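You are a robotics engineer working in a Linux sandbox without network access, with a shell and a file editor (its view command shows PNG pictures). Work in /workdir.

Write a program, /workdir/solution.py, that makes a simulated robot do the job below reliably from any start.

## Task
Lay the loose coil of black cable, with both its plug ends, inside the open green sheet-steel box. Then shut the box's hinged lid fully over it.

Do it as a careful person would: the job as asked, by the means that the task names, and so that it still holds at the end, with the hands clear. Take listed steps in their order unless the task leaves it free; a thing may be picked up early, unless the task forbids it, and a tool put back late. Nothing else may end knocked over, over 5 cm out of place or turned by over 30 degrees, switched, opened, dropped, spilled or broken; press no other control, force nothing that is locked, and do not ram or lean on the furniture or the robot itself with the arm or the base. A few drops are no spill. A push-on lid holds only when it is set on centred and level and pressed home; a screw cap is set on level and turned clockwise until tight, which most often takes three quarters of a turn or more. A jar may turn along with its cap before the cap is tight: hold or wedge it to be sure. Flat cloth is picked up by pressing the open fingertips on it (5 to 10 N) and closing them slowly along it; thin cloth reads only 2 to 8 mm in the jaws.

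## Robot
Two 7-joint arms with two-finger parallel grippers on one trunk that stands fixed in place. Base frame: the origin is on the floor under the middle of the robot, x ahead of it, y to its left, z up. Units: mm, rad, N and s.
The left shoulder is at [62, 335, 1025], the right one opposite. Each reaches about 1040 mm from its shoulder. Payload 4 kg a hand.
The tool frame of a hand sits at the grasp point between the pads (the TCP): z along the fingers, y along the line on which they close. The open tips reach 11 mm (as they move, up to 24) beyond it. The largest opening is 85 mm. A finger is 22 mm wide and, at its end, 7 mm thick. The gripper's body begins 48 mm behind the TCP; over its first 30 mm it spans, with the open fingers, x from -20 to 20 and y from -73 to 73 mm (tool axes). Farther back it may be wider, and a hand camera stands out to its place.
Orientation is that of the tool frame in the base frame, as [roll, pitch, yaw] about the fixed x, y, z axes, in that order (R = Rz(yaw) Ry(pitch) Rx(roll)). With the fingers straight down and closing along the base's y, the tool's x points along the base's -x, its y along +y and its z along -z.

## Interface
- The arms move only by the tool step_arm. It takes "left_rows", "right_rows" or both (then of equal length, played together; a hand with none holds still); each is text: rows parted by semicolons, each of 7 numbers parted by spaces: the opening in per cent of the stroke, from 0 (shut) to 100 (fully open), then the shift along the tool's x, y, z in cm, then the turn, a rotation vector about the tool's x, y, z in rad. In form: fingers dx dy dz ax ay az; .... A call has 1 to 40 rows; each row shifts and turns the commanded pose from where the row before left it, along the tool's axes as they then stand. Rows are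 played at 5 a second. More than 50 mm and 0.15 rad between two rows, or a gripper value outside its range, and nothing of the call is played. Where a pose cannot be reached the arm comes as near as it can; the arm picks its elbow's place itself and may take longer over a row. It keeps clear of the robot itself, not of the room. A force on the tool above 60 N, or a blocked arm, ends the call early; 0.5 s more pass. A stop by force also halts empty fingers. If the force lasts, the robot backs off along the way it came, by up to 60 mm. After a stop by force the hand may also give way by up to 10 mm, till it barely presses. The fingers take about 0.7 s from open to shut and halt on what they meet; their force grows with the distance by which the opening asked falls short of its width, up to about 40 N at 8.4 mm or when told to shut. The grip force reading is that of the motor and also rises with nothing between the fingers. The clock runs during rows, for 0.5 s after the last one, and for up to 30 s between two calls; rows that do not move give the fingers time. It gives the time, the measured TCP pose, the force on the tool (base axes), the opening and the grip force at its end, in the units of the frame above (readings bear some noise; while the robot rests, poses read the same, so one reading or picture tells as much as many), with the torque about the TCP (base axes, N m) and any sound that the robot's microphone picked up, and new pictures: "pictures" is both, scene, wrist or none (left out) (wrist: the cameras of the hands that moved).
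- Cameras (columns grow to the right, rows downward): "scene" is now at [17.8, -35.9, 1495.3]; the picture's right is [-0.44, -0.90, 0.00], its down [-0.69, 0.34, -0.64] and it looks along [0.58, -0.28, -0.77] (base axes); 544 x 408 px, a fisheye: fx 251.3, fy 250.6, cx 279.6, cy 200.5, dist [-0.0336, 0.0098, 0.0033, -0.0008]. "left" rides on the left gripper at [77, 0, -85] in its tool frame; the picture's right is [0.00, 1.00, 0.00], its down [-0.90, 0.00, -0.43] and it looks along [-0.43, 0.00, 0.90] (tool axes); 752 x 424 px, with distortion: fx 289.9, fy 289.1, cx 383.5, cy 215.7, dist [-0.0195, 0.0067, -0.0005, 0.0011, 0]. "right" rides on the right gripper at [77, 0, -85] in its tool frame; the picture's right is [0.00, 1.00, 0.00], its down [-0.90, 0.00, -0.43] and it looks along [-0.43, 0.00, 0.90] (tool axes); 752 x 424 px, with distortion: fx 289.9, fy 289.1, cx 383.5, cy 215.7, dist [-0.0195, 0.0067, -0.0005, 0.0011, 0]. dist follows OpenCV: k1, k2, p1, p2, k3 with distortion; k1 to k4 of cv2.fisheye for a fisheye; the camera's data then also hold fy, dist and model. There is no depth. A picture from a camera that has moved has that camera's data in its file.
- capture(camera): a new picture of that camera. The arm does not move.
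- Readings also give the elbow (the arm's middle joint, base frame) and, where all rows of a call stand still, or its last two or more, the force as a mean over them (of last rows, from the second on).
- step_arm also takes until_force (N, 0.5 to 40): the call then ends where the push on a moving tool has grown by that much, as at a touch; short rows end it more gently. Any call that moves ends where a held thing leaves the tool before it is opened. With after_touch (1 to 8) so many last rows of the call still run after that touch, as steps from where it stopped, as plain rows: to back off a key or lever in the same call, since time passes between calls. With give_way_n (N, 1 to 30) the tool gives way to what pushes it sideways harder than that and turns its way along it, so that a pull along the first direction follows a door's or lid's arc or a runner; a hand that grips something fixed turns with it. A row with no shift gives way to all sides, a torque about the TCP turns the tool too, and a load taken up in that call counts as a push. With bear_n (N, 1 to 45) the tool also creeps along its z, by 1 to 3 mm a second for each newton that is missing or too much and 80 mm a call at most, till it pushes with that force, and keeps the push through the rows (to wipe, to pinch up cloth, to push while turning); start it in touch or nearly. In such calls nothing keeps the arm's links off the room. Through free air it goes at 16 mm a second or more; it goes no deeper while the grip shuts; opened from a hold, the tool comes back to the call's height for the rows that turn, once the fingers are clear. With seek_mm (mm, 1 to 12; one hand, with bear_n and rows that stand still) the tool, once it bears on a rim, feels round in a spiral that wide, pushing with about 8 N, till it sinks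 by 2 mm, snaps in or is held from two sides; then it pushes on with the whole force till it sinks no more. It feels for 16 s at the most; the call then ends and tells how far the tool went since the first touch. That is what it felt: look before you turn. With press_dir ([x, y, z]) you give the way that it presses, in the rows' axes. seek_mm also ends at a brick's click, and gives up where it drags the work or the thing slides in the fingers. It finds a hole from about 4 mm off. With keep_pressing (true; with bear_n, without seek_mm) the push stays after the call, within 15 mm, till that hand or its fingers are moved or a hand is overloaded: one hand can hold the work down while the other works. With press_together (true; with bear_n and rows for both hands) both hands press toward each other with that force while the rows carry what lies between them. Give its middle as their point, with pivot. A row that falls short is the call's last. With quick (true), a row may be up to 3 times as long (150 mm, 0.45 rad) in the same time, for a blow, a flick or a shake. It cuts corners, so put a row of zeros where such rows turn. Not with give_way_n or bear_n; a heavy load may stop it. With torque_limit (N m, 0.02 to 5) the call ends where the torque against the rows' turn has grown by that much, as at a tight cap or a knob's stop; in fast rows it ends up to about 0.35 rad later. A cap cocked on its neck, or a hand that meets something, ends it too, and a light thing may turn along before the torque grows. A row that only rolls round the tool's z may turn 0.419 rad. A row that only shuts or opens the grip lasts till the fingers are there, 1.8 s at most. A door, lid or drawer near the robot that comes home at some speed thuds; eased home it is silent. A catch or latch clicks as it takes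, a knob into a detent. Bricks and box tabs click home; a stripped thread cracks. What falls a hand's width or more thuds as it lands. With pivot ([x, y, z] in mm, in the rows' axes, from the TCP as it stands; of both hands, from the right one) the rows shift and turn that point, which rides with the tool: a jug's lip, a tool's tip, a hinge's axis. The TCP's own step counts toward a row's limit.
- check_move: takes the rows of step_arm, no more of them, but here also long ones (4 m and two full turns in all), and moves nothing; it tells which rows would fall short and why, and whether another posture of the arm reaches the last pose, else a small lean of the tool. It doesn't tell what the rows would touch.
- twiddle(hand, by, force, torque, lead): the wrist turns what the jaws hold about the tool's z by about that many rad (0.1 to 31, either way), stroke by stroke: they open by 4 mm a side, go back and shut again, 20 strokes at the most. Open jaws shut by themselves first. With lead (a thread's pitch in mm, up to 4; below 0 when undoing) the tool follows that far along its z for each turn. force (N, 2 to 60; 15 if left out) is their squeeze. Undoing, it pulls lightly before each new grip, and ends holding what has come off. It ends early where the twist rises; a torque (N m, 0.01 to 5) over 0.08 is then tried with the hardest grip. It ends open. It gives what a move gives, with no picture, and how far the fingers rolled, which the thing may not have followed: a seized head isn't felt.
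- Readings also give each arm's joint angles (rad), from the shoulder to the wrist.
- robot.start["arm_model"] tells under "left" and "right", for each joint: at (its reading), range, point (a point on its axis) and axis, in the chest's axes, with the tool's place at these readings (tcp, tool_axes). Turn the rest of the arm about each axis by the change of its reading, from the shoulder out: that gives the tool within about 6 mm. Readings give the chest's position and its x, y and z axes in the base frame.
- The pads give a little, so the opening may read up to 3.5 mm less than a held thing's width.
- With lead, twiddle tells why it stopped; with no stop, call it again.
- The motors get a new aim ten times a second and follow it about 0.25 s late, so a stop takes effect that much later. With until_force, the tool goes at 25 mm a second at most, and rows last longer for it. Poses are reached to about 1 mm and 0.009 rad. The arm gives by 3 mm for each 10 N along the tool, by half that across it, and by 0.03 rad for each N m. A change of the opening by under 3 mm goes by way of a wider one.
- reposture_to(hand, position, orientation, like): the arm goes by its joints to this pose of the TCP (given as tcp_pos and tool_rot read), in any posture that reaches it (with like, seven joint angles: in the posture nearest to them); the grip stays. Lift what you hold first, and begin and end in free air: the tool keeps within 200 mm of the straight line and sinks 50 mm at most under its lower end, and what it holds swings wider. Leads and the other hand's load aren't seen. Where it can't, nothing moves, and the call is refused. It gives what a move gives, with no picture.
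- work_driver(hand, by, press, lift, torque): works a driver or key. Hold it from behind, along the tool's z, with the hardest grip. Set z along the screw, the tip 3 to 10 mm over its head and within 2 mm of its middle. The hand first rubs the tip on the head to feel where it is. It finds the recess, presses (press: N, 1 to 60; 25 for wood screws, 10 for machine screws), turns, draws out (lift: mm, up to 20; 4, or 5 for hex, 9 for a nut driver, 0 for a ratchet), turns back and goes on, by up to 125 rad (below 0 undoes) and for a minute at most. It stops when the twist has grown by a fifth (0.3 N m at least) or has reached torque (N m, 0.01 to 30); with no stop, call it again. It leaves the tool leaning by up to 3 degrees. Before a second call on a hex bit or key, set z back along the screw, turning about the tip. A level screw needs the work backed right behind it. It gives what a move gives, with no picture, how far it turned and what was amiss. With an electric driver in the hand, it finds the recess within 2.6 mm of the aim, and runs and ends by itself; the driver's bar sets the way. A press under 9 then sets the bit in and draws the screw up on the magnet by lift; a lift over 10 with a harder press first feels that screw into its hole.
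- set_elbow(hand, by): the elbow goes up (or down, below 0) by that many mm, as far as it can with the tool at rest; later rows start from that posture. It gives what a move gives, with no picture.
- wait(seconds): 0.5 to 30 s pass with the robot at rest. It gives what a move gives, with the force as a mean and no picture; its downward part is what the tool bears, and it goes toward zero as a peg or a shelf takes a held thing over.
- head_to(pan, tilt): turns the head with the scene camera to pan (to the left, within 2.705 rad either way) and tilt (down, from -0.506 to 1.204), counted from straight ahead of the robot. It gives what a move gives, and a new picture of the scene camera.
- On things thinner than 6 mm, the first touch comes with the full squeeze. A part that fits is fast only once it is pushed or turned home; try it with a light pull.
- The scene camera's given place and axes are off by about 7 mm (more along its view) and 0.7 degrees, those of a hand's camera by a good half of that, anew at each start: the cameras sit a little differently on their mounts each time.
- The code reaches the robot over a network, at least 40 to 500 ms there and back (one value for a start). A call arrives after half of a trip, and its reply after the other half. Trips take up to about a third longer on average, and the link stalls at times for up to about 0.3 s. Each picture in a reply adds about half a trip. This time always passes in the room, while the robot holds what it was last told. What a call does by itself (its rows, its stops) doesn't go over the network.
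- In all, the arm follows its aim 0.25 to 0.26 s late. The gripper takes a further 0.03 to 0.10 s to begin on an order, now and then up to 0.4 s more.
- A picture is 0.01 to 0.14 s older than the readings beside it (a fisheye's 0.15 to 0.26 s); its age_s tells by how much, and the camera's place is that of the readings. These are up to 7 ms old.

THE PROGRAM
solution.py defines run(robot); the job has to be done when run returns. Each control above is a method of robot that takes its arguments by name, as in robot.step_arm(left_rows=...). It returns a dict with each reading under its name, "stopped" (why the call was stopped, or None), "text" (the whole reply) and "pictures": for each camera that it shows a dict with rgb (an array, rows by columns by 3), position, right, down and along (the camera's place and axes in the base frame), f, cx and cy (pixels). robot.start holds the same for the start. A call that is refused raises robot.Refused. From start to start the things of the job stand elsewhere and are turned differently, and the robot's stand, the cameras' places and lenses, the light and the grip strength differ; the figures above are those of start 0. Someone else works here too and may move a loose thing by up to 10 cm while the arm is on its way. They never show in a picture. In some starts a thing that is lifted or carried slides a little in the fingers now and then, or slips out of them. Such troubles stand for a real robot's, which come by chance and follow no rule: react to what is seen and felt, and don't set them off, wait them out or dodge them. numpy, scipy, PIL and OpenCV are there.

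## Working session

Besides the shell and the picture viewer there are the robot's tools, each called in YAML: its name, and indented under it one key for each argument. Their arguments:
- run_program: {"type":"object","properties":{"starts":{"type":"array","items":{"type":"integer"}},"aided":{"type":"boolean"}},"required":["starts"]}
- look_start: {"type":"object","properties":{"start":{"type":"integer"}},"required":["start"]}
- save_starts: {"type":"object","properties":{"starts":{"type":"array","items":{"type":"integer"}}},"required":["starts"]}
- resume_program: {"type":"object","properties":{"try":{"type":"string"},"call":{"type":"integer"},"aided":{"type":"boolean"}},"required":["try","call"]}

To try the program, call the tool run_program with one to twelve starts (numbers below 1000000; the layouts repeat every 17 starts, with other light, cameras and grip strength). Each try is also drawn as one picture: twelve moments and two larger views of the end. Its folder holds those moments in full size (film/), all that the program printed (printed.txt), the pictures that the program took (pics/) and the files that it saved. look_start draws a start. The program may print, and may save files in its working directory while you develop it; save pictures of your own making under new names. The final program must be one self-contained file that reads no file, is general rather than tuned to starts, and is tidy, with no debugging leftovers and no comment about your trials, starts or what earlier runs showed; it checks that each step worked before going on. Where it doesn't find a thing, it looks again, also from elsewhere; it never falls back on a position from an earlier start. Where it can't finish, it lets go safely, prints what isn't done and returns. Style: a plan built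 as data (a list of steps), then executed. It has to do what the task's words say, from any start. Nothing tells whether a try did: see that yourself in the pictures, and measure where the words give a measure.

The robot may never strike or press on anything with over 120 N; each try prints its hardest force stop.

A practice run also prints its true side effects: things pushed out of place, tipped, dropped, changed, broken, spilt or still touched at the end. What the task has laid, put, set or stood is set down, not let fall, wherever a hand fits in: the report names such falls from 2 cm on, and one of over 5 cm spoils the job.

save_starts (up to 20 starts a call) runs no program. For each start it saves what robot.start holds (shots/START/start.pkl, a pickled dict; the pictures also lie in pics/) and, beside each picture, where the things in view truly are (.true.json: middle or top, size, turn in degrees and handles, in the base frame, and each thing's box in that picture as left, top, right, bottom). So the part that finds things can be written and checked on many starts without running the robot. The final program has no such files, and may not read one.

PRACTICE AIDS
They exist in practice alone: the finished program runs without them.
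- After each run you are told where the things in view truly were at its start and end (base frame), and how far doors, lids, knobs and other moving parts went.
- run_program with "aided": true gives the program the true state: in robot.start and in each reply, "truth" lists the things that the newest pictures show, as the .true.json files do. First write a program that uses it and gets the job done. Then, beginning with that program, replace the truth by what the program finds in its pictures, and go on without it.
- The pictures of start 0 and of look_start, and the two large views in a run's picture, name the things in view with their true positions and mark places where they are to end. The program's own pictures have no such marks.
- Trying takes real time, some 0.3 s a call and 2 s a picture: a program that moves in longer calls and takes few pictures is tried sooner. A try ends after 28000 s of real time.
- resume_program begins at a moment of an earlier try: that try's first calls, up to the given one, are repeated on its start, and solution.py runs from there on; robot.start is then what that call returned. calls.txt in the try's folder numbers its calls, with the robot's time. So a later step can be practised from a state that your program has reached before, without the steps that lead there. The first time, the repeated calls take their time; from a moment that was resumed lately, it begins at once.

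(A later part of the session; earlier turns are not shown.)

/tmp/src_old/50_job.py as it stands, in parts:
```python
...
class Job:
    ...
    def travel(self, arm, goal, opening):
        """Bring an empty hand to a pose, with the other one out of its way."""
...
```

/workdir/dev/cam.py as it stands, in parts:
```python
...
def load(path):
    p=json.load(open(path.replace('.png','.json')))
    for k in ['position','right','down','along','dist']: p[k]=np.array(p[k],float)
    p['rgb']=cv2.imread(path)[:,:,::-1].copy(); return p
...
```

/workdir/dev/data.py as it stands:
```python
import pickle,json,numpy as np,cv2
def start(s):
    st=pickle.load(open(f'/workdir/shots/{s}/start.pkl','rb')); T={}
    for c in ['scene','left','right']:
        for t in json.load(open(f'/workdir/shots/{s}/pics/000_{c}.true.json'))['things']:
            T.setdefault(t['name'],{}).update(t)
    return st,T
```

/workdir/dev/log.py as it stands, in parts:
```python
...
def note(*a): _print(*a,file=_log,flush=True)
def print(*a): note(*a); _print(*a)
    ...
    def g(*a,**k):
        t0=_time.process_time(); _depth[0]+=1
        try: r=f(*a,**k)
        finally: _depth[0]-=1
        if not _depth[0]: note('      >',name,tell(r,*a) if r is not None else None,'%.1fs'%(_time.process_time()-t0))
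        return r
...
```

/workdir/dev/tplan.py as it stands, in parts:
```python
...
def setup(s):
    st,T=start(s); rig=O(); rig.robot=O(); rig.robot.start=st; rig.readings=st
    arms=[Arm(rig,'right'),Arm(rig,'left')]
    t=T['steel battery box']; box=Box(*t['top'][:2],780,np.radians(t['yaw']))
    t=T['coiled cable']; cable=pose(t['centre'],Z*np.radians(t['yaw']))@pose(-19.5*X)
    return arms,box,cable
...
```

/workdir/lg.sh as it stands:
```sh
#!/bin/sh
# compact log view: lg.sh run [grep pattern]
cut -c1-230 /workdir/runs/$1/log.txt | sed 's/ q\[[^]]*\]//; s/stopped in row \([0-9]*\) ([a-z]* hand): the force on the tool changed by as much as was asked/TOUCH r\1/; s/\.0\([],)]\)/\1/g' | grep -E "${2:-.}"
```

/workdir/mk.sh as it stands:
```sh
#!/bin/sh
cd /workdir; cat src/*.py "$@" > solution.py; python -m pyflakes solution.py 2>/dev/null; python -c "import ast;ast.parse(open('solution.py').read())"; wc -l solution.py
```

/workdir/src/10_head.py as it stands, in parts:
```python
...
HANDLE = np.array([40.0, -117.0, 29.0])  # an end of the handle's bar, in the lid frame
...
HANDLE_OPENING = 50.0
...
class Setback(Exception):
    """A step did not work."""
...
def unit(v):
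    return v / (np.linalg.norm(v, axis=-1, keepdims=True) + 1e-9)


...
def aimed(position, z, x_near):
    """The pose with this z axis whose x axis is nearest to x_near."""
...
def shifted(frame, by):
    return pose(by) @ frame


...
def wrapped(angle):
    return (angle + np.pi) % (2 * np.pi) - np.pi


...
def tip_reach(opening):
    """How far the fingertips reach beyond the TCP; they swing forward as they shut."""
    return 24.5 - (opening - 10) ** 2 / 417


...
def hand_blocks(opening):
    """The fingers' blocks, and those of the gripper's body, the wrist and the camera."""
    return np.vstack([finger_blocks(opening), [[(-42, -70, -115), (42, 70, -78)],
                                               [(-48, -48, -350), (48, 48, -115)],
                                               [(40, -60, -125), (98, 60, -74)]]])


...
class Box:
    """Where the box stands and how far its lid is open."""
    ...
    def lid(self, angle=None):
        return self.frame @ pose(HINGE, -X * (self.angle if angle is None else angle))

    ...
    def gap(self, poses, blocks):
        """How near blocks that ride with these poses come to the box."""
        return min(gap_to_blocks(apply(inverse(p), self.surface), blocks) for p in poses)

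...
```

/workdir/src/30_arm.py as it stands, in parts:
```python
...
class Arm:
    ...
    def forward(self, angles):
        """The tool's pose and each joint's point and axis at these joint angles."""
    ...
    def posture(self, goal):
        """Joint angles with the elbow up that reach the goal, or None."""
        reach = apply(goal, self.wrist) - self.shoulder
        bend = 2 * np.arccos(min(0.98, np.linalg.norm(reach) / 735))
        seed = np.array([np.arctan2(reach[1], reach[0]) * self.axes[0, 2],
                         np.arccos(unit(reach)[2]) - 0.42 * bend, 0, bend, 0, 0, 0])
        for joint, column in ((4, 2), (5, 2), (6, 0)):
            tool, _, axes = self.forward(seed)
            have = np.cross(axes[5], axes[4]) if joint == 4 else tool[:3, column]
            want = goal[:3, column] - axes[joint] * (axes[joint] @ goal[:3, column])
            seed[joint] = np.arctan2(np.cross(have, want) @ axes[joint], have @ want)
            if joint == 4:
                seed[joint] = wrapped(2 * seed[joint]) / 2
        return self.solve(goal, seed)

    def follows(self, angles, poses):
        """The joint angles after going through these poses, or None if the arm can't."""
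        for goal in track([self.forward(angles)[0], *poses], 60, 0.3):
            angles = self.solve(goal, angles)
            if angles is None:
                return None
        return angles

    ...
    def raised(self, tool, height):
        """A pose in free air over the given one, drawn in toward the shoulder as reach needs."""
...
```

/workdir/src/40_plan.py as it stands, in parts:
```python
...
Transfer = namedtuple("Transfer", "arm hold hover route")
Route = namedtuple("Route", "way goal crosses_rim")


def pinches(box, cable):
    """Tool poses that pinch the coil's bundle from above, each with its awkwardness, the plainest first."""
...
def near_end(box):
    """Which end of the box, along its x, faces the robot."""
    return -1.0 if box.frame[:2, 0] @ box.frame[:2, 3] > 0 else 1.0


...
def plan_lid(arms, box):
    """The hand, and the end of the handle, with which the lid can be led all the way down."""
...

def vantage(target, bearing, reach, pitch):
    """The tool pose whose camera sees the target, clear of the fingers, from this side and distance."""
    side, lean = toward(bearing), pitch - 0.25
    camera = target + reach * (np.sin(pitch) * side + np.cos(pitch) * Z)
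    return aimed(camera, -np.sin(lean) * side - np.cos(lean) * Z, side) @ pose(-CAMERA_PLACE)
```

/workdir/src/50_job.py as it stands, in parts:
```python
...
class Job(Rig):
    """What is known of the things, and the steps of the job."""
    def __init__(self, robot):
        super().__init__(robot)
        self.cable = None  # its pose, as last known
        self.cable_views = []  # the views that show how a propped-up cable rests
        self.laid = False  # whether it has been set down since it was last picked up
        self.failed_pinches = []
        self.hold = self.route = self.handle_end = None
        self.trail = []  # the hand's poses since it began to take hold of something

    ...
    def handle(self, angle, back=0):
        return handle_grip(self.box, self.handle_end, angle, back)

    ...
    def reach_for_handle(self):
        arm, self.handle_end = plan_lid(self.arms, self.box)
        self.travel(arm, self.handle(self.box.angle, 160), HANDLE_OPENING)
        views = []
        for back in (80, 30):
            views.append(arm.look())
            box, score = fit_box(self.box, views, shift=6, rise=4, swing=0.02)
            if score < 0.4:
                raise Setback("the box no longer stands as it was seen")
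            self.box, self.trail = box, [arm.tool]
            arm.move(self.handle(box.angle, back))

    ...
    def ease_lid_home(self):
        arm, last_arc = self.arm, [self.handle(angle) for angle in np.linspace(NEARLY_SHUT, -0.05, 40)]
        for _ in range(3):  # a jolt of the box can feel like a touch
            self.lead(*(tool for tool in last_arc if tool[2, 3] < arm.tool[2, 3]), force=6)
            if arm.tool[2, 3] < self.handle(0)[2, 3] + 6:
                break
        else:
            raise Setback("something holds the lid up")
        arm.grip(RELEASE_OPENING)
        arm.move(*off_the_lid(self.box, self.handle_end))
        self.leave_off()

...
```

```bash
cd /workdir && ./lg.sh 024_start22 | cut -c1-175 | grep -v "find_cable [rl] \|find_box [rl] " | head -100
```

```text
  1        find_box PIC scene ([542, 16, 787], 138, 0) ([691, -150, 817], -74) 98.7
  2        find_box PIC right ([542, 16, 787], 138, 0) ([691, -150, 817], -74) 98.7
  3        find_box PIC left ([542, 16, 787], 138, 0) ([691, -150, 817], -74) 98.7
      > locate_box [ 692.  -151.6  781. ] yaw 287.4 lid 105.0 ERR [ 1.  -1.6  1. ] 1.7s
  5        find_box PIC right ([542, 16, 787], 138, 0) ([691, -150, 817], -74) 98.7
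      > fit_box score 0.58 [ 689.7 -151.   782.8] yaw 286.7 lid 105.0 ERR [-1.3 -1.   2.8] 0.7s
  6        find_cable PIC right ([542, 16, 787], 138, 0) ([691, -150, 817], -74) 98.7
      > locate_cable score 0.62 coil 0.54 plugs 0.14 at [572.6  -4.1 789.8] yaw -11 tilt 0 ERR [ 30.6 -20.1   2.8] -149 1.1s
 10        find_cable PIC left ([542, 16, 787], 138, 0) ([691, -150, 817], -74) 98.7
      > locate_cable score 1.10 coil 0.71 plugs 0.54 at [539.9  15.3 789.8] yaw 137 tilt 0 ERR [-2.1 -0.7  2.8] -1 1.4s
      > plan_transfer right around 181 lean 0.12 IN turn 2.6 goal tilt 0.00 3.9s
 11  278.3 reach_for_cable l [556.5, 162.2, 1123.8] w85.0 F[-0.1, 0.5, -0.3]  
 12  280.8 reach_for_cable l [373, 500, 1140] w85.0 F[-0.4, -0.2, -0.1]  
 13  285.6 reach_for_cable r [576.9, -7.2, 886.5] w36.1 F[-0.2, -0.4, 0.2]  
 14        reach_for_cable PIC right ([542, 16, 787], 138, 0) ([691, -150, 817], -74) 98.7
      > follow_cable score 1.24 coil 0.78 plugs 0.64 at [543.4  17.2 789.8] yaw 137 tilt 0 ERR [1.4 1.2 2.8] -1 0.6s
 15  288.9 pinch_cable r [579.8, -10.8, 835.8] w36.1 F[0.7, 0.1, -0.1]  
 16        pinch_cable PIC right ([542, 16, 787], 138, 0) ([691, -150, 817], -74) 98.7
      > follow_cable score 1.08 coil 0.68 plugs 0.60 at [542.   15.8 789.8] yaw 136 tilt 0 ERR [-0.  -0.2  2.8] -2 0.6s
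 17  293.4 pinch_cable r [579.3, -14.8, 805.4] w36.9 F[-0.6, 0.4, 1] TOUCH r11 
 18  294.2 pinch_cable r [578.5, -13.8, 807.9] w36.5 F[0.4, 0.3, 0.1]  
 19  296.0 pinch_cable r [578.6, -13.8, 808.4] w14.6 F[0.2, -0.6, 0.1]  
 20  296.9 lift_cable r [579.2, -13.3, 833.5] w14.3 F[-0.4, 0.6, 0.1]  
 21  304.1 carry_cable r [621, 71.6, 903.7] w14.3 F[1.3, 0.7, -0.5]  
 22        aim_into_box PIC right ([636, 27, 881], -72, 2) ([691, -150, 817], -74) 98.7
      > fit_cable score 0.77 coil 0.51 plugs 0.51 at [636.8  28.9 883.2] yaw -73 tilt 3 ERR [0.8 1.9 2.2] -1 0.7s
 23  314.6 set_cable_down r [665.9, -78.5, 904.5] w14.3 F[-0.1, 0, 0]  
 24  322.7 set_cable_down r [679.9, -122.3, 811.9] w14.3 F[0.2, -1.2, 0.3] TOUCH r38 
 25  323.5 set_cable_down r [680, -122.1, 812.5] w14.3 F[1, -0.6, 0.4]  
 26  325.1 set_cable_down r [680, -122.1, 812.5] w32.2 F[0.3, 0.4, -1]  
 27  326.4 set_cable_down r [678.5, -123.6, 908.8] w32.2 F[0.3, -0.3, -0.3]  
 28        check_cable PIC right ([696, -168, 791], -72, 0) ([691, -150, 817], -74) 98.7
      > locate_cable score 1.08 coil 0.68 plugs 0.61 at [ 697.1 -165.6  792.8] yaw -74 tilt 0 ERR [1.1 2.4 1.8] -2 1.8s
Could not reach for the lid's handle: neither hand can lead the lid down.
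 31        find_box PIC scene ([696, -168, 791], -72, 0) ([691, -150, 783], -74) 98.7
 32        find_box PIC right ([696, -168, 791], -72, 0) ([691, -150, 783], -74) 98.7
 33        find_box PIC left ([696, -168, 791], -72, 0) ([691, -150, 783], -74) 98.7
      > locate_box [ 683.7 -145.6  791.3] yaw 285.9 lid 105.0 ERR [-7.3  4.4 11.3] 2.1s
 35        find_box PIC right ([696, -168, 791], -72, 0) ([691, -150, 817], -74) 98.7
      > fit_box score 0.60 [ 689.3 -148.3  788.1] yaw 285.9 lid 105.0 ERR [-1.7  1.7  8.1] 0.6s
 36        find_cable PIC right ([696, -168, 791], -72, 0) ([691, -150, 817], -74) 98.7
      > locate_cable score 0.83 coil 0.60 plugs 0.38 at [ 698.8 -166.3  798.1] yaw -78 tilt 0 ERR [2.8 1.7 7.1] -6 1.4s
 37        check_cable PIC right ([696, -168, 791], -72, 0) ([691, -150, 817], -74) 98.7
      > locate_cable score 0.83 coil 0.60 plugs 0.38 at [ 699.  -166.6  798.1] yaw -78 tilt 0 ERR [3.  1.4 7.1] -6 1.3s
Could not reach for the lid's handle: neither hand can lead the lid down.
 40        find_box PIC scene ([696, -168, 791], -72, 0) ([691, -150, 783], -74) 98.7
 41        find_box PIC right ([696, -168, 791], -72, 0) ([691, -150, 783], -74) 98.7
 42        find_box PIC left ([696, -168, 791], -72, 0) ([691, -150, 783], -74) 98.7
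      > locate_box [ 689.4 -145.6  791.1] yaw 283.2 lid 105.0 ERR [-1.6  4.4 11.1] 1.7s
 44        find_box PIC right ([696, -168, 791], -72, 0) ([691, -150, 817], -74) 98.7
      > fit_box score 0.61 [ 689.2 -148.6  789. ] yaw 286.1 lid 105.0 ERR [-1.8  1.4  9. ] 0.5s
 45        find_cable PIC right ([696, -168, 791], -72, 0) ([691, -150, 817], -74) 98.7
      > locate_cable score 0.82 coil 0.60 plugs 0.37 at [ 698.4 -166.5  799. ] yaw -79 tilt 0 ERR [2.4 1.5 8. ] -7 1.4s
 46        check_cable PIC right ([696, -168, 791], -72, 0) ([691, -150, 817], -74) 98.7
      > locate_cable score 0.82 coil 0.60 plugs 0.38 at [ 697.  -166.3  799. ] yaw -77 tilt 0 ERR [1.  1.7 8. ] -5 1.2s
Could not reach for the lid's handle: neither hand can lead the lid down.
 49        find_box PIC scene ([696, -168, 791], -72, 0) ([691, -150, 783], -74) 98.7
 50        find_box PIC right ([696, -168, 791], -72, 0) ([691, -150, 783], -74) 98.7
 51        find_box PIC left ([696, -168, 791], -72, 0) ([691, -150, 783], -74) 98.7
      > locate_box [ 685.6 -144.2  794.5] yaw 284.1 lid 105.0 ERR [-5.4  5.8 14.5] 1.6s
 53        find_box PIC right ([696, -168, 791], -72, 0) ([691, -150, 817], -74) 98.7
      > fit_box score 0.61 [ 688.8 -148.4  788.6] yaw 286.1 lid 105.0 ERR [-2.2  1.6  8.6] 0.5s
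 54        find_cable PIC right ([696, -168, 791], -72, 0) ([691, -150, 817], -74) 98.7
      > locate_cable score 0.83 coil 0.61 plugs 0.37 at [ 698.9 -166.5  798.6] yaw -79 tilt 0 ERR [2.9 1.5 7.6] -7 1.0s
 55        check_cable PIC right ([696, -168, 791], -72, 0) ([691, -150, 817], -74) 98.7
      > locate_cable score 0.82 coil 0.60 plugs 0.36 at [ 698.9 -166.6  798.6] yaw -79 tilt 0 ERR [2.9 1.4 7.6] -7 1.3s
Could not reach for the lid's handle: neither hand can lead the lid down.
 58        find_box PIC scene ([696, -168, 791], -72, 0) ([691, -150, 783], -74) 98.7
 59        find_box PIC right ([696, -168, 791], -72, 0) ([691, -150, 783], -74) 98.7
 60        find_box PIC left ([696, -168, 791], -72, 0) ([691, -150, 783], -74) 98.7
      > locate_box [ 684.6 -144.3  793.1] yaw 285.7 lid 105.0 ERR [-6.4  5.7 13.1] 1.9s
 62        find_box PIC right ([696, -168, 791], -72, 0) ([691, -150, 817], -74) 98.7
      > fit_box score 0.61 [ 689.2 -148.6  788.2] yaw 286.0 lid 105.0 ERR [-1.8  1.4  8.2] 0.7s
 63        find_cable PIC right ([696, -168, 791], -72, 0) ([691, -150, 817], -74) 98.7
      > locate_cable score 0.86 coil 0.62 plugs 0.39 at [ 699.3 -166.5  798.2] yaw -79 tilt 0 ERR [3.3 1.5 7.2] -7 1.1s
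 64        check_cable PIC right ([696, -168, 791], -72, 0) ([691, -150, 817], -74) 98.7
      > locate_cable score 0.86 coil 0.62 plugs 0.38 at [ 699.3 -166.5  798.2] yaw -79 tilt 0 ERR [3.3 1.5 7.2] -7 1.2s
Could not reach for the lid's handle: neither hand can lead the lid down.
 67        find_box PIC scene ([696, -168, 791], -72, 0) ([691, -150, 783], -74) 98.7
 68        find_box PIC right ([696, -168, 791], -72, 0) ([691, -150, 783], -74) 98.7
 69        find_box PIC left ([696, -168, 791], -72, 0) ([691, -150, 783], -74) 98.7
      > locate_box [ 685.7 -145.6  790.3] yaw 285.8 lid 105.0 ERR [-5.3  4.4 10.3] 1.5s
 71        find_box PIC right ([696, -168, 791], -72, 0) ([691, -150, 817], -74) 98.7
      > fit_box score 0.59 [ 689.  -148.6  788. ] yaw 286.0 lid 105.0 ERR [-2.   1.4  8. ] 0.6s
 72        find_cable PIC right ([696, -168, 791], -72, 0) ([691, -150, 817], -74) 98.7
      > locate_cable score 0.84 coil 0.60 plugs 0.40 at [ 698.4 -166.3  798. ] yaw -78 tilt 0 ERR [2.4 1.7 7. ] -6 1.1s
 73        check_cable PIC right ([696, -168, 791], -72, 0) ([691, -150, 817], -74) 98.7
      > locate_cable score 0.84 coil 0.61 plugs 0.39 at [ 698.4 -167.1  798. ] yaw -78 tilt 0 ERR [2.4 0.9 7. ] -6 1.3s
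Could not reach for the lid's handle: neither hand can lead the lid down.
 76        find_box PIC scene ([696, -168, 791], -72, 0) ([691, -150, 783], -74) 98.7
 77        find_box PIC right ([696, -168, 791], -72, 0) ([691, -150, 783], -74) 98.7
 78        find_box PIC left ([696, -168, 791], -72, 0) ([691, -150, 783], -74) 98.7
      > locate_box [ 684.  -145.4  792.1] yaw 285.0 lid 105.0 ERR [-7.   4.6 12.1] 1.6s
 80        find_box PIC right ([696, -168, 791], -72, 0) ([691, -150, 817], -74) 98.7
      > fit_box score 0.60 [ 689.1 -148.7  788.2] yaw 286.2 lid 105.0 ERR [-1.9  1.3  8.2] 0.6s
 81        find_cable PIC right ([696, -168, 791], -72, 0) ([691, -150, 817], -74) 98.7
      > locate_cable score 0.89 coil 0.64 plugs 0.40 at [ 698.3 -166.4  798.2] yaw -78 tilt 0 ERR [2.3 1.6 7.2] -6 1.1s
 82        check_cable PIC right ([696, -168, 791], -72, 0) ([691, -150, 817], -74) 98.7
      > locate_cable score 0.88 coil 0.63 plugs 0.40 at [ 698.4 -166.4  798.2] yaw -78 tilt 0 ERR [2.4 1.6 7.2] -6 1.7s
Could not reach for the lid's handle: neither hand can lead the lid down.
```

View /workdir/runs/024_start22/film.png

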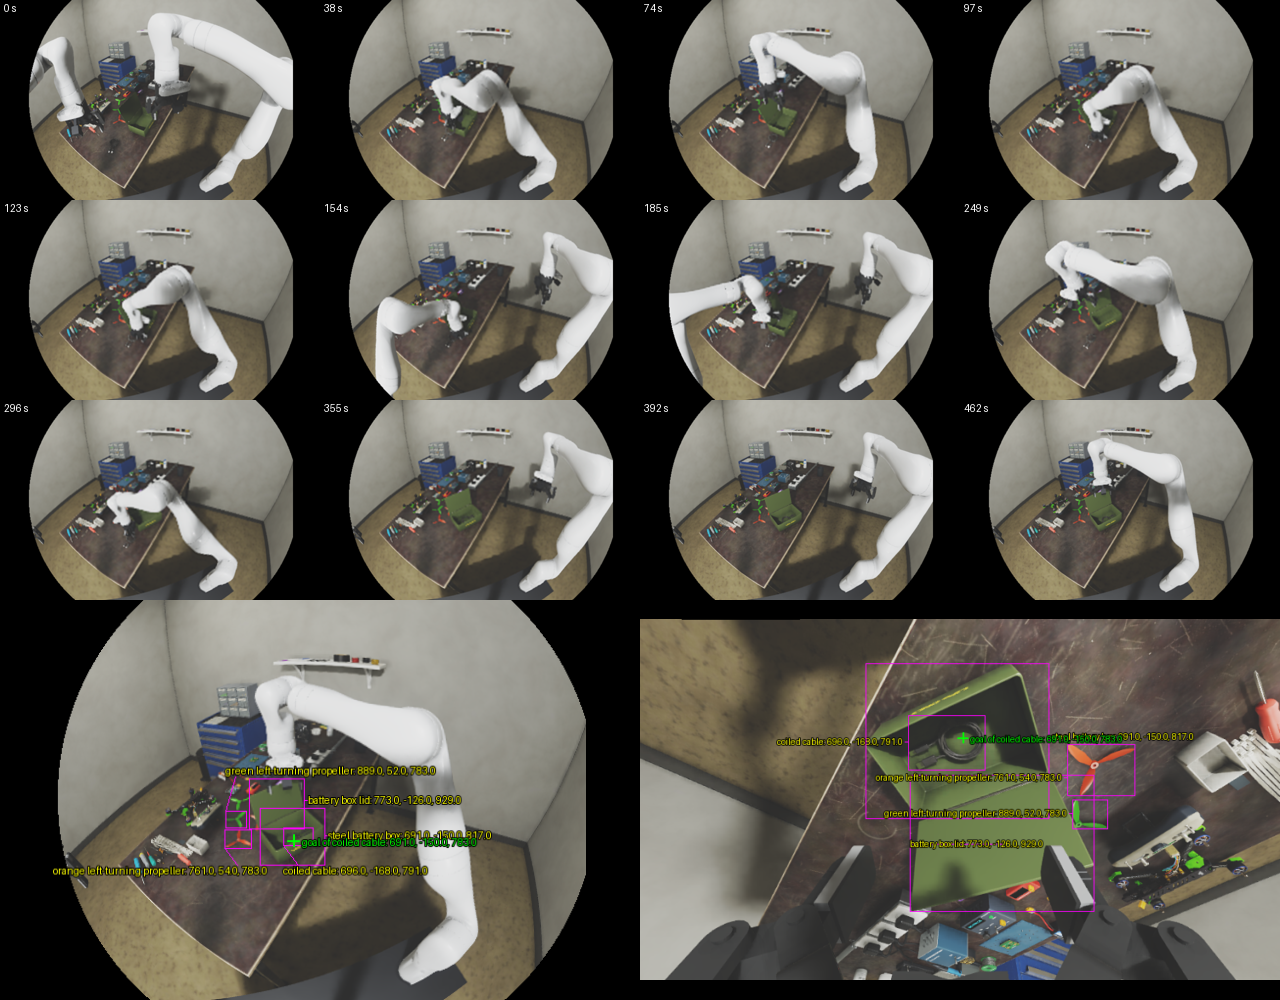

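```bash
cd /workdir && head -20 dev/tplan.py; python - <<'E'
import json,glob,collections
S=collections.Counter()
for s in range(17):
    for f in glob.glob(f'/workdir/shots/{s}/pics/000_scene.true.json'):
        t=json.load(open(f))
        for x in (t if isinstance(t,list) else t['things']):
            if x['name']=='steel battery box' and 'top' in x: S[tuple(x['top']),x['yaw']]+=1
print(S)
E
```

```text
import sys,time; sys.path.insert(0,'/workdir/dev')
from data import *
import glob
exec(''.join(open(f).read() for f in sorted(glob.glob('/workdir/src/[1-4]*.py'))))
np.set_printoptions(precision=2,suppress=True,linewidth=170)
class O: pass
def setup(s):
    st,T=start(s); rig=O(); rig.robot=O(); rig.robot.start=st; rig.readings=st
    arms=[Arm(rig,'right'),Arm(rig,'left')]
    t=T['steel battery box']; box=Box(*t['top'][:2],780,np.radians(t['yaw']))
    t=T['coiled cable']; cable=pose(t['centre'],Z*np.radians(t['yaw']))@pose(-19.5*X)
    return arms,box,cable
def tell(box,cable,p):
    if not p: return 'NONE'
    T=cable@p.hold; pt=apply(p.hold,Z*18); r=p.route
    return '%s around %4.0f lean %.2f %s turn %.1f goal tilt %.2f toollean %.2f h %.0f'%(p.arm.name[0],np.degrees(np.arctan2(pt[1],pt[0]))%360,tilt(T),'IN ' if r.crosses_rim else 're ' if box.holds(cable) else 'BENCH',sum(map(angle_between,r.way,r.way[1:])),tilt(r.goal),tilt(r.goal@p.hold),r.way[0][2,3]-780)
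if __name__=='__main__':
  for s in range(17):
    arms,box,cable=setup(s)
    t0=time.time(); p=plan_transfer(arms,box,cable,[]); print(s,tell(box,cable,p),p and (inverse(box.frame)@p.route.goal@p.hold)[:2,3],'%.1fs'%(time.time()-t0))
Counter({((693.0, -85.0, 783.0), -45.0): 5, ((693.0, -156.0, 783.0), -45.0): 4, ((658.0, -120.0, 783.0), -45.0): 4, ((622.0, -85.0, 783.0), -45.0): 2, ((622.0, -156.0, 783.0), -45.0): 1, ((728.0, -120.0, 783.0), -45.0): 1})
```

```bash
cd /workdir && cat > dev/tlid.py <<'E'
import sys; sys.path.insert(0,'/workdir/dev')
from tplan import *
arms,_,_=setup(0)
SL=[0.35]
def handle_grip(box, end, angle, back=0.0):
    along = -end * X * np.cos(SL[0]) - Z * np.sin(SL[0])
    point = (HANDLE - 6 * X) * (end, 1, 1)
    return box.lid(angle) @ aimed(point - back * along, along, Z)
S=(0.35,0.15,0.6,0.9,1.2)
box=Box(660,-120,780,-0.78)
for s in S:
    SL[0]=s; print(s,'gap',[round(box2.gap([handle_grip(box2,-1,box2.angle)],hand_blocks(HANDLE_OPENING)[-3:]),1) for box2 in (box,Box(660,-120,780,-0.78,0))])
for yaw in (-90,-74,-60,-45,-30,-15,0):
  row=[]
  for x,y in ((560,-120),(622,-156),(660,-50),(693,-156),(728,-120),(660,-230),(764,-156),(728,-50),(728,-190)):
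    box=Box(x,y,778,np.radians(yaw)); o=''
    for s in S:
        SL[0]=s
        try: a,e=plan_lid(arms,box); o+=a.name[0] if e==near_end(box) else a.name[0].upper()
        except Setback: o+='.'
    row.append(o)
  print('%4d'%yaw,*row)
E
OMP_NUM_THREADS=1 python dev/tlid.py
```

```text
0.35 gap [np.float64(23.3), np.float64(23.3)]
0.15 gap [np.float64(12.1), np.float64(12.1)]
0.6 gap [np.float64(42.0), np.float64(42.0)]
0.9 gap [np.float64(64.8), np.float64(64.8)]
1.2 gap [np.float64(75.8), np.float64(75.8)]
 -90 ..... ..... ..... ..... ..... ..... ..... ..... .....
 -74 ..... ..... ..... ..... ..... ..... ..... ..... .....
 -60 lllll lllll lllll lllll ..... lllll ..... ..... .....
 -45 ..... lllll lllll lllll lllll lllll lllll lllll lllll
 -30 ..... lllll lllll lllll lllll lllll lllll lllll lllll
 -15 ..... ..... rrrrr ..... rrrrr ..... rrrrr lllll lllll
   0 ..... ..... rrrrr ..... rrrrr lllll rrrrr rrrrr rrrrr
```

```bash
cd /workdir && sed -i 's/^S=(0.35,/import tplan; tplan.handle_grip=handle_grip\nS=(0.35,/' dev/tlid.py && OMP_NUM_THREADS=1 python dev/tlid.py | tail -7
```

```text
 -90 .l... ..... ..... ..... ..... ..... ..... ..... .....
 -74 .l... .l... .l... ..... ..... .l... ..... ..... .....
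 -60 l.l.. lll.. ll... ll... .l... ll... .l... .l... .l...
 -45 ..ll. llll. lll.. lll.. lll.. lrl.. ll... lll.. lll..
 -30 ..ll. l.ll. l.ll. llll. lrll. lll.. lrll. llll. llll.
 -15 ...ll ...l. r.lll .rl.. rrl.. .ll.. rrl.. lrll. lrl..
   0 ....l .l... rr.l. .lrl. rrrl. llr.. rrrl. rr.l. rlr..
```

```bash
cd /workdir && python - <<'E'
def sub(f,a,b):
    s=open(f).read(); assert s.count(a)==1,(f,a,s.count(a)); open(f,'w').write(s.replace(a,b))
P='src/40_plan.py'; J='src/50_job.py'
s=open(P).read(); a=s.index('def handle_grip('); b=s.index('def vantage(')
s=s[:a]+'''def on_handle(box, grip, angle, back=0.0):
    """The tool pose that holds the handle with the lid at this angle, or stands back from it."""
    along = -grip.end * X * np.cos(grip.slant) - Z * np.sin(grip.slant)
    fingertips = np.array([11 * grip.end, HANDLE[1], HANDLE[2] - 8.5])
    return box.lid(angle) @ aimed(fingertips - (tip_reach(10) + back) * along, along, Z)


def off_the_lid(box, grip):
    """The poses by which the hand leaves the handle of the shut lid."""
    return [on_handle(box, grip, 0, 45), shifted(on_handle(box, grip, 0, 75), 70 * Z)]


def handle_grips(arms, box):
    """The grips with which the lid can be led all the way down, the best first."""
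    for end, slant, arm in product((near_end(box), -near_end(box)), (0.35, 0.6, 0.2, 0.9), arms):
        grip = HandleGrip(arm, end, slant)
        angles = arm.posture(on_handle(box, grip, box.angle, 160))
        arc = [on_handle(box, grip, angle) for angle in np.linspace(box.angle, 0, 12)]
        if angles is not None and arm.follows(angles, arc + off_the_lid(box, grip)) is not None:
            yield grip


'''+s[b:]
open(P,'w').write(s)
sub(P,'''Route = namedtuple("Route", "way goal crosses_rim")
''','''Route = namedtuple("Route", "way goal crosses_rim")
# The hand comes along the handle from one end, slanting toward the lid.
HandleGrip = namedtuple("HandleGrip", "arm end slant")
''')
sub(J,'''        self.hold = self.route = self.handle_end = None
''','''        self.hold = self.route = self.handle_grip = None
        self.handle_tries = 0
''')
sub(J,'return handle_grip(self.box, self.handle_end, angle, back)','return on_handle(self.box, self.handle_grip, angle, back)')
sub(J,'''        arm, self.handle_end = plan_lid(self.arms, self.box)
        self.travel(arm, self.handle(self.box.angle, 160), HANDLE_OPENING)
        views = []
''','''        grips = list(handle_grips(self.arms, self.box))
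        if not grips:
            raise Setback("neither hand can lead the lid down")
        self.handle_grip = grips[self.handle_tries // 2 % len(grips)]
        self.handle_tries += 1
        arm, views = self.handle_grip.arm, []
        self.travel(arm, self.handle(self.box.angle, 160), HANDLE_OPENING)
''')
sub(J,'off_the_lid(self.box, self.handle_end)','off_the_lid(self.box, self.handle_grip)')
E
cat > dev/tlid.py <<'E'
import sys; sys.path.insert(0,'/workdir/dev')
from tplan import *
arms,_,_=setup(0)
for yaw in (-90,-74,-60,-45,-30,-15,0):
  row=[]; t0=time.time()
  for x,y in ((560,-120),(622,-156),(622,-85),(658,-120),(693,-156),(693,-85),(728,-120),(660,-230),(764,-156)):
    box=Box(x,y,778,np.radians(yaw))
    row.append('%-14s'%' '.join('%s%d'%(g.arm.name[0] if g.end==near_end(box) else g.arm.name[0].upper(),g.slant*10) for g in handle_grips(arms,box))[:14])
  print('%4d'%yaw,*row,'%.1fs'%((time.time()-t0)/9),sep='|')
E
OMP_NUM_THREADS=1 python dev/tlid.py; grep -n "check_cable PIC" runs/013_start12/log.txt runs/013_start13/log.txt runs/013_start14/log.txt| cut -c1-170
```

```text
 -90|l2            |              |              |              |              |              |              |              |              |0.1s
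 -74|              |l2            |              |l2            |              |              |              |              |              |0.1s
 -60|l3 l6         |l3 l6 l2      |l3 l2         |l3 l2         |l3 l2         |l3 l2         |l2            |l3 l2         |l2            |0.2s
 -45|l6            |l3 l6 l2 l9   |l3 l6         |l3 l6 l2      |l3 l6 l2      |l3 l6 l2      |l3 l6 l2      |l3 l6 l2      |l3 l2         |0.2s
 -30|l6 l9         |l3 l6 l9      |l3 l6 l9      |l3 l6 r2 l2 l9|l3 l6 l2 l9   |l3 l6 l2 l9   |l3 l6 l2 l9   |l3 l6 l2      |l3 l6 l2 l9   |0.2s
 -15|l9            |l6 l9         |l6 l9         |l6            |l6            |l6            |r3 l3 l6 r2   |l6 l2         |r3 l3 l6 r2 l2|0.3s
   0|              |l9            |l9            |r6 l9         |r6 l2 l9      |r3 r6 r2 l9   |r3 r6 r2 l2 l9|l3 r6 l2      |r3 l3 r6 r2 l2|0.2s
runs/013_start12/log.txt:32: 24        check_cable PIC right ([703.0, -103.0, 791.0], -8.0, 0) ([693.0, -85.0, 817.0], -45.0) 105.0
runs/013_start13/log.txt:44: 31        check_cable PIC right ([703.0, -99.0, 791.0], -59.0, 0) ([693.0, -85.0, 817.0], -45.0) 105.0
runs/013_start14/log.txt:42: 33        check_cable PIC right ([741.0, -135.0, 791.0], -41.0, 0) ([728.0, -120.0, 817.0], -45.0) 105.0
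```

```bash
cd /workdir && cat > dev/force.py <<'E'
_hg=handle_grips; _init=Job.__init__
def handle_grips(arms,box):
    G=list(_hg(arms,box)); want={(693,-85):0.6,(728,-120):0.2,(622,-156):0.9}
    s=want[min(want,key=lambda k:np.hypot(*(box.values[:2]-k)))]; note('slant',s,[(g.arm.name,g.slant) for g in G])
    return [g for g in G if g.slant==s] or [HandleGrip(arms[1],-1,s)]
def _i(self,robot): _init(self,robot); self.laid=True
Job.__init__=_i
E
./mk.sh dev/log.py dev/force.py; grep -n "check_cable PIC" runs/012_start8/log.txt | cut -c1-170
```

```text
1343 solution.py
43: 30        check_cable PIC right ([633.0, -171.0, 791.0], -18.0, 0) ([622.0, -156.0, 817.0], -45.0) 105.0
```

resume_program:
  try: "runs/013_start12"
  call: 23
  aided: true

```text
start 12: the program ran to its end; ended at 232 s after 88 calls; force stops 0; side effects: none; picture: runs/025_start12/film.png
truly, at the start (base frame, mm): coiled cable middle [580.0, 90.0, 787.0], turned 16.0 degrees; steel battery box top [693.0, -85.0, 783.0], turned -45.0 degrees; battery box lid middle [759.0, -19.0, 927.0], turned to 105.0 degrees (shut 0.0, open 105.0)
truly, at the end (base frame, mm): coiled cable middle [704.0, -101.0, 791.0], turned -7.0 degrees; steel battery box top [693.0, -85.0, 783.0], turned -45.0 degrees; battery box lid middle [759.0, -19.0, 927.0], turned to 105.0 degrees (shut 0.0, open 105.0)
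truly, parts that move: battery box lid turns from 0 (shut) to 105 (open) degrees: 105 at the start, 105 to 105 on the way, 105 at the end; transmitter model wheel turns from 0 (shut) to 360 (open) degrees: -0 at the start, -0 to -0 on the way, -0 at the end; pitch stick turns from 0 (shut) to 24 (open) degrees: -0.1 at the start, -0.1 to -0.1 on the way, -0.1 at the end
Could not reach for the lid's handle: reposture_to was refused: it found no way there; nothing moved.
Could not reach for the lid's handle: reposture_to was refused: it found no way there; nothing moved.
Could not reach for the lid's handle: reposture_to was refused: it found no way there; nothing moved.
Could not reach for the lid's handle: reposture_to was refused: it found no way there; nothing moved.
Could not reach for the lid's handle: reposture_to was refused: it found no way there; nothing moved.
Could not reach for the lid's handle: reposture_to was refused: it found no way there; nothing moved.
Could not reach for the lid's handle: reposture_to was refused: it found no way there; nothing moved.
Could not reach for the lid's handle: reposture_to was refused: it found no way there; nothing moved.
Not done: reach for the lid's handle; grip the handle; lower the lid; ease the lid home; look at the lid; see the lid shut; take the hands clear.
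```

resume_program:
  try: "runs/013_start14"
  call: 32
  aided: true

```text
start 14: the program ran to its end; ended at 199 s after 27 calls; force stops 0; side effects: none; picture: runs/026_start14/film.png
truly, at the start (base frame, mm): coiled cable middle [519.0, 119.0, 787.0], turned -151.0 degrees; steel battery box top [728.0, -120.0, 783.0], turned -45.0 degrees; battery box lid middle [794.0, -54.0, 927.0], turned to 105.0 degrees (shut 0.0, open 105.0)
truly, at the end (base frame, mm): battery box lid middle [728.0, -120.0, 859.0], turned to -0.0 degrees (shut 0.0, open 105.0)
truly, parts that move: battery box lid turns from 0 (shut) to 105 (open) degrees: 105 at the start, -0 to 105 on the way, -0 at the end; transmitter model wheel turns from 0 (shut) to 360 (open) degrees: -0 at the start, -0 to -0 on the way, -0 at the end; roll stick turns from 0 (shut) to 22 (open) degrees: -0 at the start, -0 to -0 on the way, -0 at the end; yaw stick turns from 0 (shut) to 22 (open) degrees: -0 at the start, -0 to -0 on the way, -0 at the end
The cable lies in the box and the lid is shut.
```

```bash
cd /workdir && grep -h "refused" runs/01[1-3]_*/calls.txt | head -3; head -60 runs/025_start12/calls.txt | tail -40 | tr '\n' ';'; ./lg.sh 025_start12 | head -20 | cut -c1-200; cat > dev/tswing.py <<'E'
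import sys; sys.path.insert(0,'/workdir/dev')
from tplan import *
arms,_,_=setup(12); arm=arms[1]
print(arm.low,arm.high)
for x,y in ((693,-85),(622,-156),(728,-120)):
  box=Box(x,y,778,np.radians(-45))
  for g in handle_grips(arms,box):
    goal=on_handle(box,g,box.angle,160); ang=arm.posture(goal); ready=arm.raised(goal,778+340); ra=arm.follows(ang,[ready])
    for j7 in (2.5,-2.5):
        park=np.array([0.5*np.sign(arm.shoulder[1])*arm.axes[0,2],0.1,0,1.45,0,1.59,j7])
        P=np.array([arm.forward(park+(ra-park)*t)[0][:3,3] for t in np.linspace(0,1,21)])
        d=unit(P[-1]-P[0]); off=np.linalg.norm((P-P[0])-np.outer((P-P[0])@d,d),axis=1)
        print((x,y),g.slant,ra,'off %.0f zmin %.0f zmax %.0f'%(off.max(),P[:,2].min(),P[:,2].max()),P[-1]); break
E
OMP_NUM_THREADS=1 python dev/tswing.py
```

```text
21 70.5 s step_arm;22 72.3 s step_arm;23 73.9 s step_arm;24 74.0 s capture;25 74.2 s capture;26 75.5 s capture;27 80.4 s step_arm;28 80.5 s capture;29 82.6 s capture;30 84.9 s capture;31 89.1 s step_arm;32 92.1 s reposture_to;33 92.5 s capture;34 92.7 s capture;35 93.9 s capture;36 100.5 s step_arm;37 100.7 s capture;38 102.6 s capture;39 104.8 s capture;40 108.9 s step_arm;41 111.4 s reposture_to;42 111.8 s capture;43 112.0 s capture;44 113.6 s capture;45 120.4 s step_arm;46 120.4 s capture;47 122.4 s capture;48 124.8 s capture;49 128.8 s step_arm;50 131.3 s reposture_to;51 131.5 s capture;52 131.7 s capture;53 132.8 s capture;54 139.1 s step_arm;55 139.1 s capture;56 141.5 s capture;57 143.9 s capture;58 147.6 s step_arm;59 150.1 s reposture_to;60 150.3 s capture;  1        find_box PIC scene ([704, -101, 791], -7, 0) ([693, -85, 817], -45) 105.0
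  2        find_box PIC right ([704, -101, 791], -7, 0) ([693, -85, 817], -45) 105.0
  3        find_box PIC left ([704, -101, 791], -7, 0) ([693, -85, 817], -45) 105.0
      > locate_box [697.  -86.1 772.9] yaw 314.3 lid 105.0 ERR [ 4.  -1.1 -7.1] 2.0s
  4   80.4 find_box r [659.4, -123, 1061.8] w85.4 F[0.7, -0.6, 1.2]  
  5        find_box PIC right ([704, -101, 791], -7, 0) ([693, -85, 817], -45) 105.0
      > fit_box score 0.64 [692.  -83.5 779.5] yaw 315.1 lid 105.0 ERR [-1.   1.5 -0.5] 0.6s
  6        find_cable PIC right ([704, -101, 791], -7, 0) ([693, -85, 817], -45) 105.0
      > locate_cable score 0.90 coil 0.62 plugs 0.45 at [ 705.3 -100.6  789.5] yaw -7 tilt 0 ERR [ 1.3  0.4 -1.5] -0 1.3s
  7        check_cable PIC right ([704, -101, 791], -7, 0) ([693, -85, 817], -45) 105.0
      > locate_cable score 0.92 coil 0.63 plugs 0.46 at [ 705.6 -100.4  789.5] yaw -8 tilt 0 ERR [ 1.6  0.6 -1.5] -1 1.4s
slant 0.6 [('left', 0.35), ('left', 0.6), ('left', 0.2)]
  8   89.1 reach_for_handle r [622, -133.8, 1118.9] w85.4 F[0.7, 0.1, -1.1]  
  9   92.1 reach_for_handle r [373.3, -500, 1140.3] w85.4 F[-0.1, -0.7, -0.5]  
Could not reach for the lid's handle: reposture_to was refused: it found no way there; nothing moved.
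 10        find_box PIC scene ([704, -101, 791], -7, 0) ([693, -85, 783], -45) 105.0
 11        find_box PIC right ([704, -101, 791], -7, 0) ([693, -85, 783], -45) 105.0
 12        find_box PIC left ([704, -101, 791], -7, 0) ([693, -85, 783], -45) 105.0
      > locate_box [689.5 -95.5 799.4] yaw 316.8 lid 105.0 ERR [ -3.5 -10.5  19.4] 1.6s
 13  100.5 find_box r [655, -134.9, 1086.1] w85.4 F[-0.1, 0.5, -0.5]  
[-3.05 -2.2  -3.05  0.03 -3.05 -2.04 -3.05] [3.05 2.2  3.05 2.53 3.05 2.04 3.05]
(693, -85) 0.35 [-0.29  0.8  -0.08  1.6   1.4  -1.45 -2.54] off 349 zmin 1117 zmax 1149 [ 692.19  174.87 1118.  ]
(693, -85) 0.6 [-0.36  1.07 -0.24  1.06  1.65 -1.57 -2.83] off 399 zmin 1118 zmax 1219 [ 734.99  187.95 1118.  ]
(693, -85) 0.2 [-0.23  0.67 -0.04  1.84  1.23 -1.37 -2.41] off 314 zmin 1104 zmax 1140 [ 668.71  162.   1117.99]
(622, -156) 0.35 [-0.2   0.67 -0.11  1.9   1.28 -1.41 -2.34] off 326 zmin 1097 zmax 1140 [ 621.19  103.87 1118.  ]
(622, -156) 0.6 [-0.29  0.9  -0.23  1.46  1.56 -1.51 -2.58] off 380 zmin 1118 zmax 1157 [ 664.03  116.95 1118.01]
(622, -156) 0.2 [-0.13  0.56 -0.1   2.11  1.07 -1.33 -2.21] off 290 zmin 1074 zmax 1140 [ 597.74   91.01 1118.  ]
(622, -156) 0.9 [-0.25  1.17 -0.32  0.89  1.74 -1.72 -2.88] off 440 zmin 1118 zmax 1245 [ 688.38  114.34 1118.05]
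(728, -120) 0.35 [-0.19  0.84 -0.03  1.49  1.33 -1.41 -2.6 ] off 353 zmin 1118 zmax 1161 [ 727.19  139.88 1117.99]
(728, -120) 0.6 [-0.26  1.12 -0.19  0.9   1.58 -1.54 -2.9 ] off 410 zmin 1118 zmax 1239 [ 769.97  152.95 1117.98]
(728, -120) 0.2 [-0.11  0.71  0.    1.74  1.16 -1.32 -2.46] off 316 zmin 1107 zmax 1140 [ 703.71  127.   1117.99]
```

```bash
cd /workdir && OMP_NUM_THREADS=1 python dev/tplan.py > /tmp/plan_before.txt; cp src/30_arm.py /tmp/30_arm_before.py; python - <<'E'
def sub(f,a,b):
    s=open(f).read(); assert s.count(a)==1,(f,a,s.count(a)); open(f,'w').write(s.replace(a,b))
sub('/workdir/src/30_arm.py','''            if joint == 4:
                seed[joint] = wrapped(2 * seed[joint]) / 2
''','')
E
cat >> dev/tswing.py <<'E'
    arc=[on_handle(box,g,a) for a in np.linspace(box.angle,0,12)]
    print('      open',arm.follows(ang,arc[:1]),'shut',arm.follows(ang,arc),'off',arm.follows(ang,arc+off_the_lid(box,g)))
E
OMP_NUM_THREADS=1 python dev/tswing.py; OMP_NUM_THREADS=1 python dev/tlid.py; OMP_NUM_THREADS=1 python dev/tplan.py > /tmp/plan_after.txt; diff <(sed 's/ [0-9.]*s$//' /tmp/plan_before.txt) <(sed 's/ [0-9.]*s$//' /tmp/plan_after.txt) && echo same plans; grep -h "lower_lid\|grip_handle" runs/013_start12/log.txt | cut -c1-140
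```

```text
[-3.05 -2.2  -3.05  0.03 -3.05 -2.04 -3.05] [3.05 2.2  3.05 2.53 3.05 2.04 3.05]
(693, -85) 0.35 [-0.29  0.8  -0.08  1.6  -1.75  1.45  0.6 ] off 71 zmin 1092 zmax 1140 [ 692.2   174.87 1118.  ]
      open [-0.03  1.18 -0.12  1.36 -1.95  1.3   0.81] shut [ 0.82  0.94  0.44  1.93 -2.76  1.02  2.67] off [ 0.97  0.69  0.7   2.15 -2.57  1.03  2.51]
(693, -85) 0.6 [-0.36  1.07 -0.25  1.06 -1.49  1.56  0.32] off 48 zmin 1091 zmax 1140 [ 735.05  187.97 1118.04]
      open [-0.08  1.35 -0.19  0.95 -1.65  1.43  0.54] shut [ 0.73  0.78  0.27  1.79 -2.46  0.52  2.51] off [ 0.64  0.46  0.17  1.91 -2.15  0.35  2.29]
(693, -85) 0.2 [-0.23  0.67 -0.04  1.84 -1.91  1.37  0.73] off 83 zmin 1093 zmax 1140 [ 668.71  162.   1117.99]
      open [ 0.02  1.1  -0.11  1.54 -2.15  1.24  0.95] shut [ 0.83  1.05  0.44  1.95 -2.88  1.28  2.72] off [ 0.97  0.86  0.71  2.22 -2.75  1.37  2.58]
(622, -156) 0.6 [-0.29  0.9  -0.23  1.46 -1.59  1.51  0.56] off 55 zmin 1084 zmax 1140 [ 664.04  116.95 1118.02]
      open [ 0.01  1.24 -0.2   1.29 -1.78  1.38  0.8 ] shut [ 1.08  0.8   0.47  1.84 -2.65  0.5   2.45] off [ 1.12  0.46  0.49  1.97 -2.41  0.31  2.32]
(622, -156) 0.9 [-0.25  1.17 -0.34  0.89 -1.39  1.71  0.26] off 39 zmin 1089 zmax 1140 [ 688.47  114.39 1118.12]
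      open [ 0.03  1.47 -0.22  0.72 -1.53  1.6   0.44] shut [ 0.98  0.75  0.35  1.55 -0.89  0.3   0.77] off [ 1.17  0.52  0.63  1.56 -0.69  0.56  0.56]
(728, -120) 0.35 [-0.18  0.84 -0.03  1.49 -1.82  1.41  0.55] off 61 zmin 1097 zmax 1140 [ 727.19  139.86 1118.  ]
      open [ 0.05  1.23 -0.08  1.18 -1.99  1.25  0.71] shut [ 0.85  0.99  0.46  1.76 -2.74  0.9   2.58] off [ 0.96  0.73  0.65  1.99 -2.57  0.92  2.47]
(728, -120) 0.6 [-0.25  1.12 -0.18  0.9  -1.57  1.54  0.24] off 33 zmin 1099 zmax 1140 [ 770.04  152.97 1118.02]
      open [ 0.01  1.44 -0.13  0.71 -1.71  1.4   0.4 ] shut [ 0.75  0.86  0.3   1.61 -2.32  0.44  2.31] off [ 0.64  0.55  0.15  1.75 -1.99  0.29  2.1 ]
(728, -120) 0.2 [-0.11  0.71  0.    1.74 -1.98  1.32  0.69] off 75 zmin 1099 zmax 1140 [ 703.71  127.   1117.99]
      open [ 0.1   1.14 -0.07  1.38 -2.19  1.18  0.86] shut [ 0.85  1.09  0.47  1.78 -2.89  1.14  2.65] off [ 0.97  0.88  0.68  2.06 -2.77  1.23  2.54]
 -90|l2            |              |              |              |              |              |              |              |              |0.1s
 -74|              |l3 l2         |l3            |l2            |              |l2            |              |l2            |              |0.1s
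 -60|l3 l6         |l3 l6 l2      |l3 l6 l2      |l3 l2         |l3 l2         |l3 l2         |l3 l2         |l3 l2         |l2            |0.1s
 -45|l6            |l6 l9         |l3 l6         |l3 l6         |l3 l6         |l3 l6 l2      |l3 l6 l2      |l6            |l3 l6 l2      |0.2s
 -30|l9            |l6 r2 l9      |l6 l9         |l6 l9         |l6 r2 l9      |l6 l9         |l6 l9         |r3 l6 r2 l9   |l6 l9         |0.3s
 -15|l9            |r3 l9         |r3 r2 l9      |r3 r2 l9      |r3 l6 r2 l9   |r3 l6 r2 l9   |r3 l6 r2 l9   |l2 l9         |r3 l6 r2 l9   |0.3s
   0|              |              |r6 l9         |r6 l9         |r6 l9         |r3 r6 r2 l9   |r3 r6 r2 l9   |              |r3 l3 r6 r2   |0.3s
2c2
< 1 r around  210 lean 0.00 IN  turn 6.0 goal tilt 0.00 toollean 0.00 h 32 [-28.47  10.45]
---
> 1 r around  210 lean 0.00 IN  turn 0.3 goal tilt 0.00 toollean 0.00 h 32 [-28.47  10.45]
4,5c4,5
< 3 r around  195 lean 0.00 IN  turn 0.4 goal tilt 0.00 toollean 0.00 h 32 [30.96 -1.42]
< 4 l around  180 lean 0.00 IN  turn 0.5 goal tilt 0.00 toollean 0.00 h 32 [-30.75   0.  ]
---
> 3 r around  180 lean 0.00 IN  turn 0.1 goal tilt 0.00 toollean 0.00 h 32 [30.75  0.  ]
> 4 r around  180 lean 0.00 IN  turn 0.5 goal tilt 0.00 toollean 0.00 h 32 [-30.75   0.  ]
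7,8c7,8
< 6 r around  180 lean 0.00 IN  turn 1.8 goal tilt 0.00 toollean 0.00 h 32 [-30.75  -0.  ]
< 7 r around  180 lean 0.00 IN  turn 3.2 goal tilt 0.00 toollean 0.00 h 32 [-30.75  -0.  ]
---
> 6 r around  180 lean 0.12 IN  turn 1.1 goal tilt 0.00 toollean 0.12 h 32 [ 29.54 -10.58]
> 7 r around  180 lean 0.00 IN  turn 0.1 goal tilt 0.00 toollean 0.00 h 32 [30.75  0.  ]
10,11c10,11
< 9 r around  165 lean 0.00 IN  turn 3.1 goal tilt 0.00 toollean 0.00 h 32 [-30.96  -1.42]
< 10 r around  195 lean 0.00 IN  turn 0.1 goal tilt 0.00 toollean 0.00 h 32 [30.96 -1.42]
---
> 9 r around  165 lean 0.00 IN  turn 0.1 goal tilt 0.00 toollean 0.00 h 32 [30.96  1.42]
> 10 r around  180 lean 0.00 IN  turn 0.1 goal tilt 0.00 toollean 0.00 h 32 [30.75 -0.  ]
13,15c13,15
< 12 r around  165 lean 0.00 IN  turn 0.6 goal tilt 0.00 toollean 0.00 h 32 [-27.71 -17.37]
< 13 r around  180 lean 0.00 IN  turn 3.1 goal tilt 0.00 toollean 0.00 h 32 [30.75  0.  ]
< 14 r around  180 lean 0.00 IN  turn 4.4 goal tilt 0.00 toollean 0.00 h 32 [-30.75  -0.  ]
---
> 12 r around  180 lean 0.00 IN  turn 1.1 goal tilt 0.00 toollean 0.00 h 32 [-30.75  -0.  ]
> 13 r around  180 lean 0.00 IN  turn 0.0 goal tilt 0.00 toollean 0.00 h 32 [-30.75  -0.  ]
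> 14 r around  180 lean 0.00 IN  turn 1.9 goal tilt 0.00 toollean 0.00 h 32 [-30.75  -0.  ]
17c17
< 16 r around  180 lean 0.00 IN  turn 3.0 goal tilt 0.00 toollean 0.00 h 32 [30.75  0.  ]
---
> 16 r around  180 lean 0.00 IN  turn 0.2 goal tilt 0.00 toollean 0.00 h 32 [-30.75   0.  ]
 33  113.0 grip_handle l [765.6, 32.7, 962.1] w50.6 F[0.9, -0.4, 0.9] q[-0.1  1.2 -0.2  1.3  1.2 -1.3 -2.4]  
 34  115.7 grip_handle l [765.6, 32.7, 962.0] w7.7 F[0.4, -0.7, 0.0] q[-0.1  1.2 -0.2  1.3  1.2 -1.3 -2.3]  
 35  123.3 lower_lid l [639.0, -88.7, 906.2] w7.7 F[-2.5, -0.2, 0.2] q[ 0.6  0.9  0.2  1.9  0.5 -0.9 -0.5]  
```

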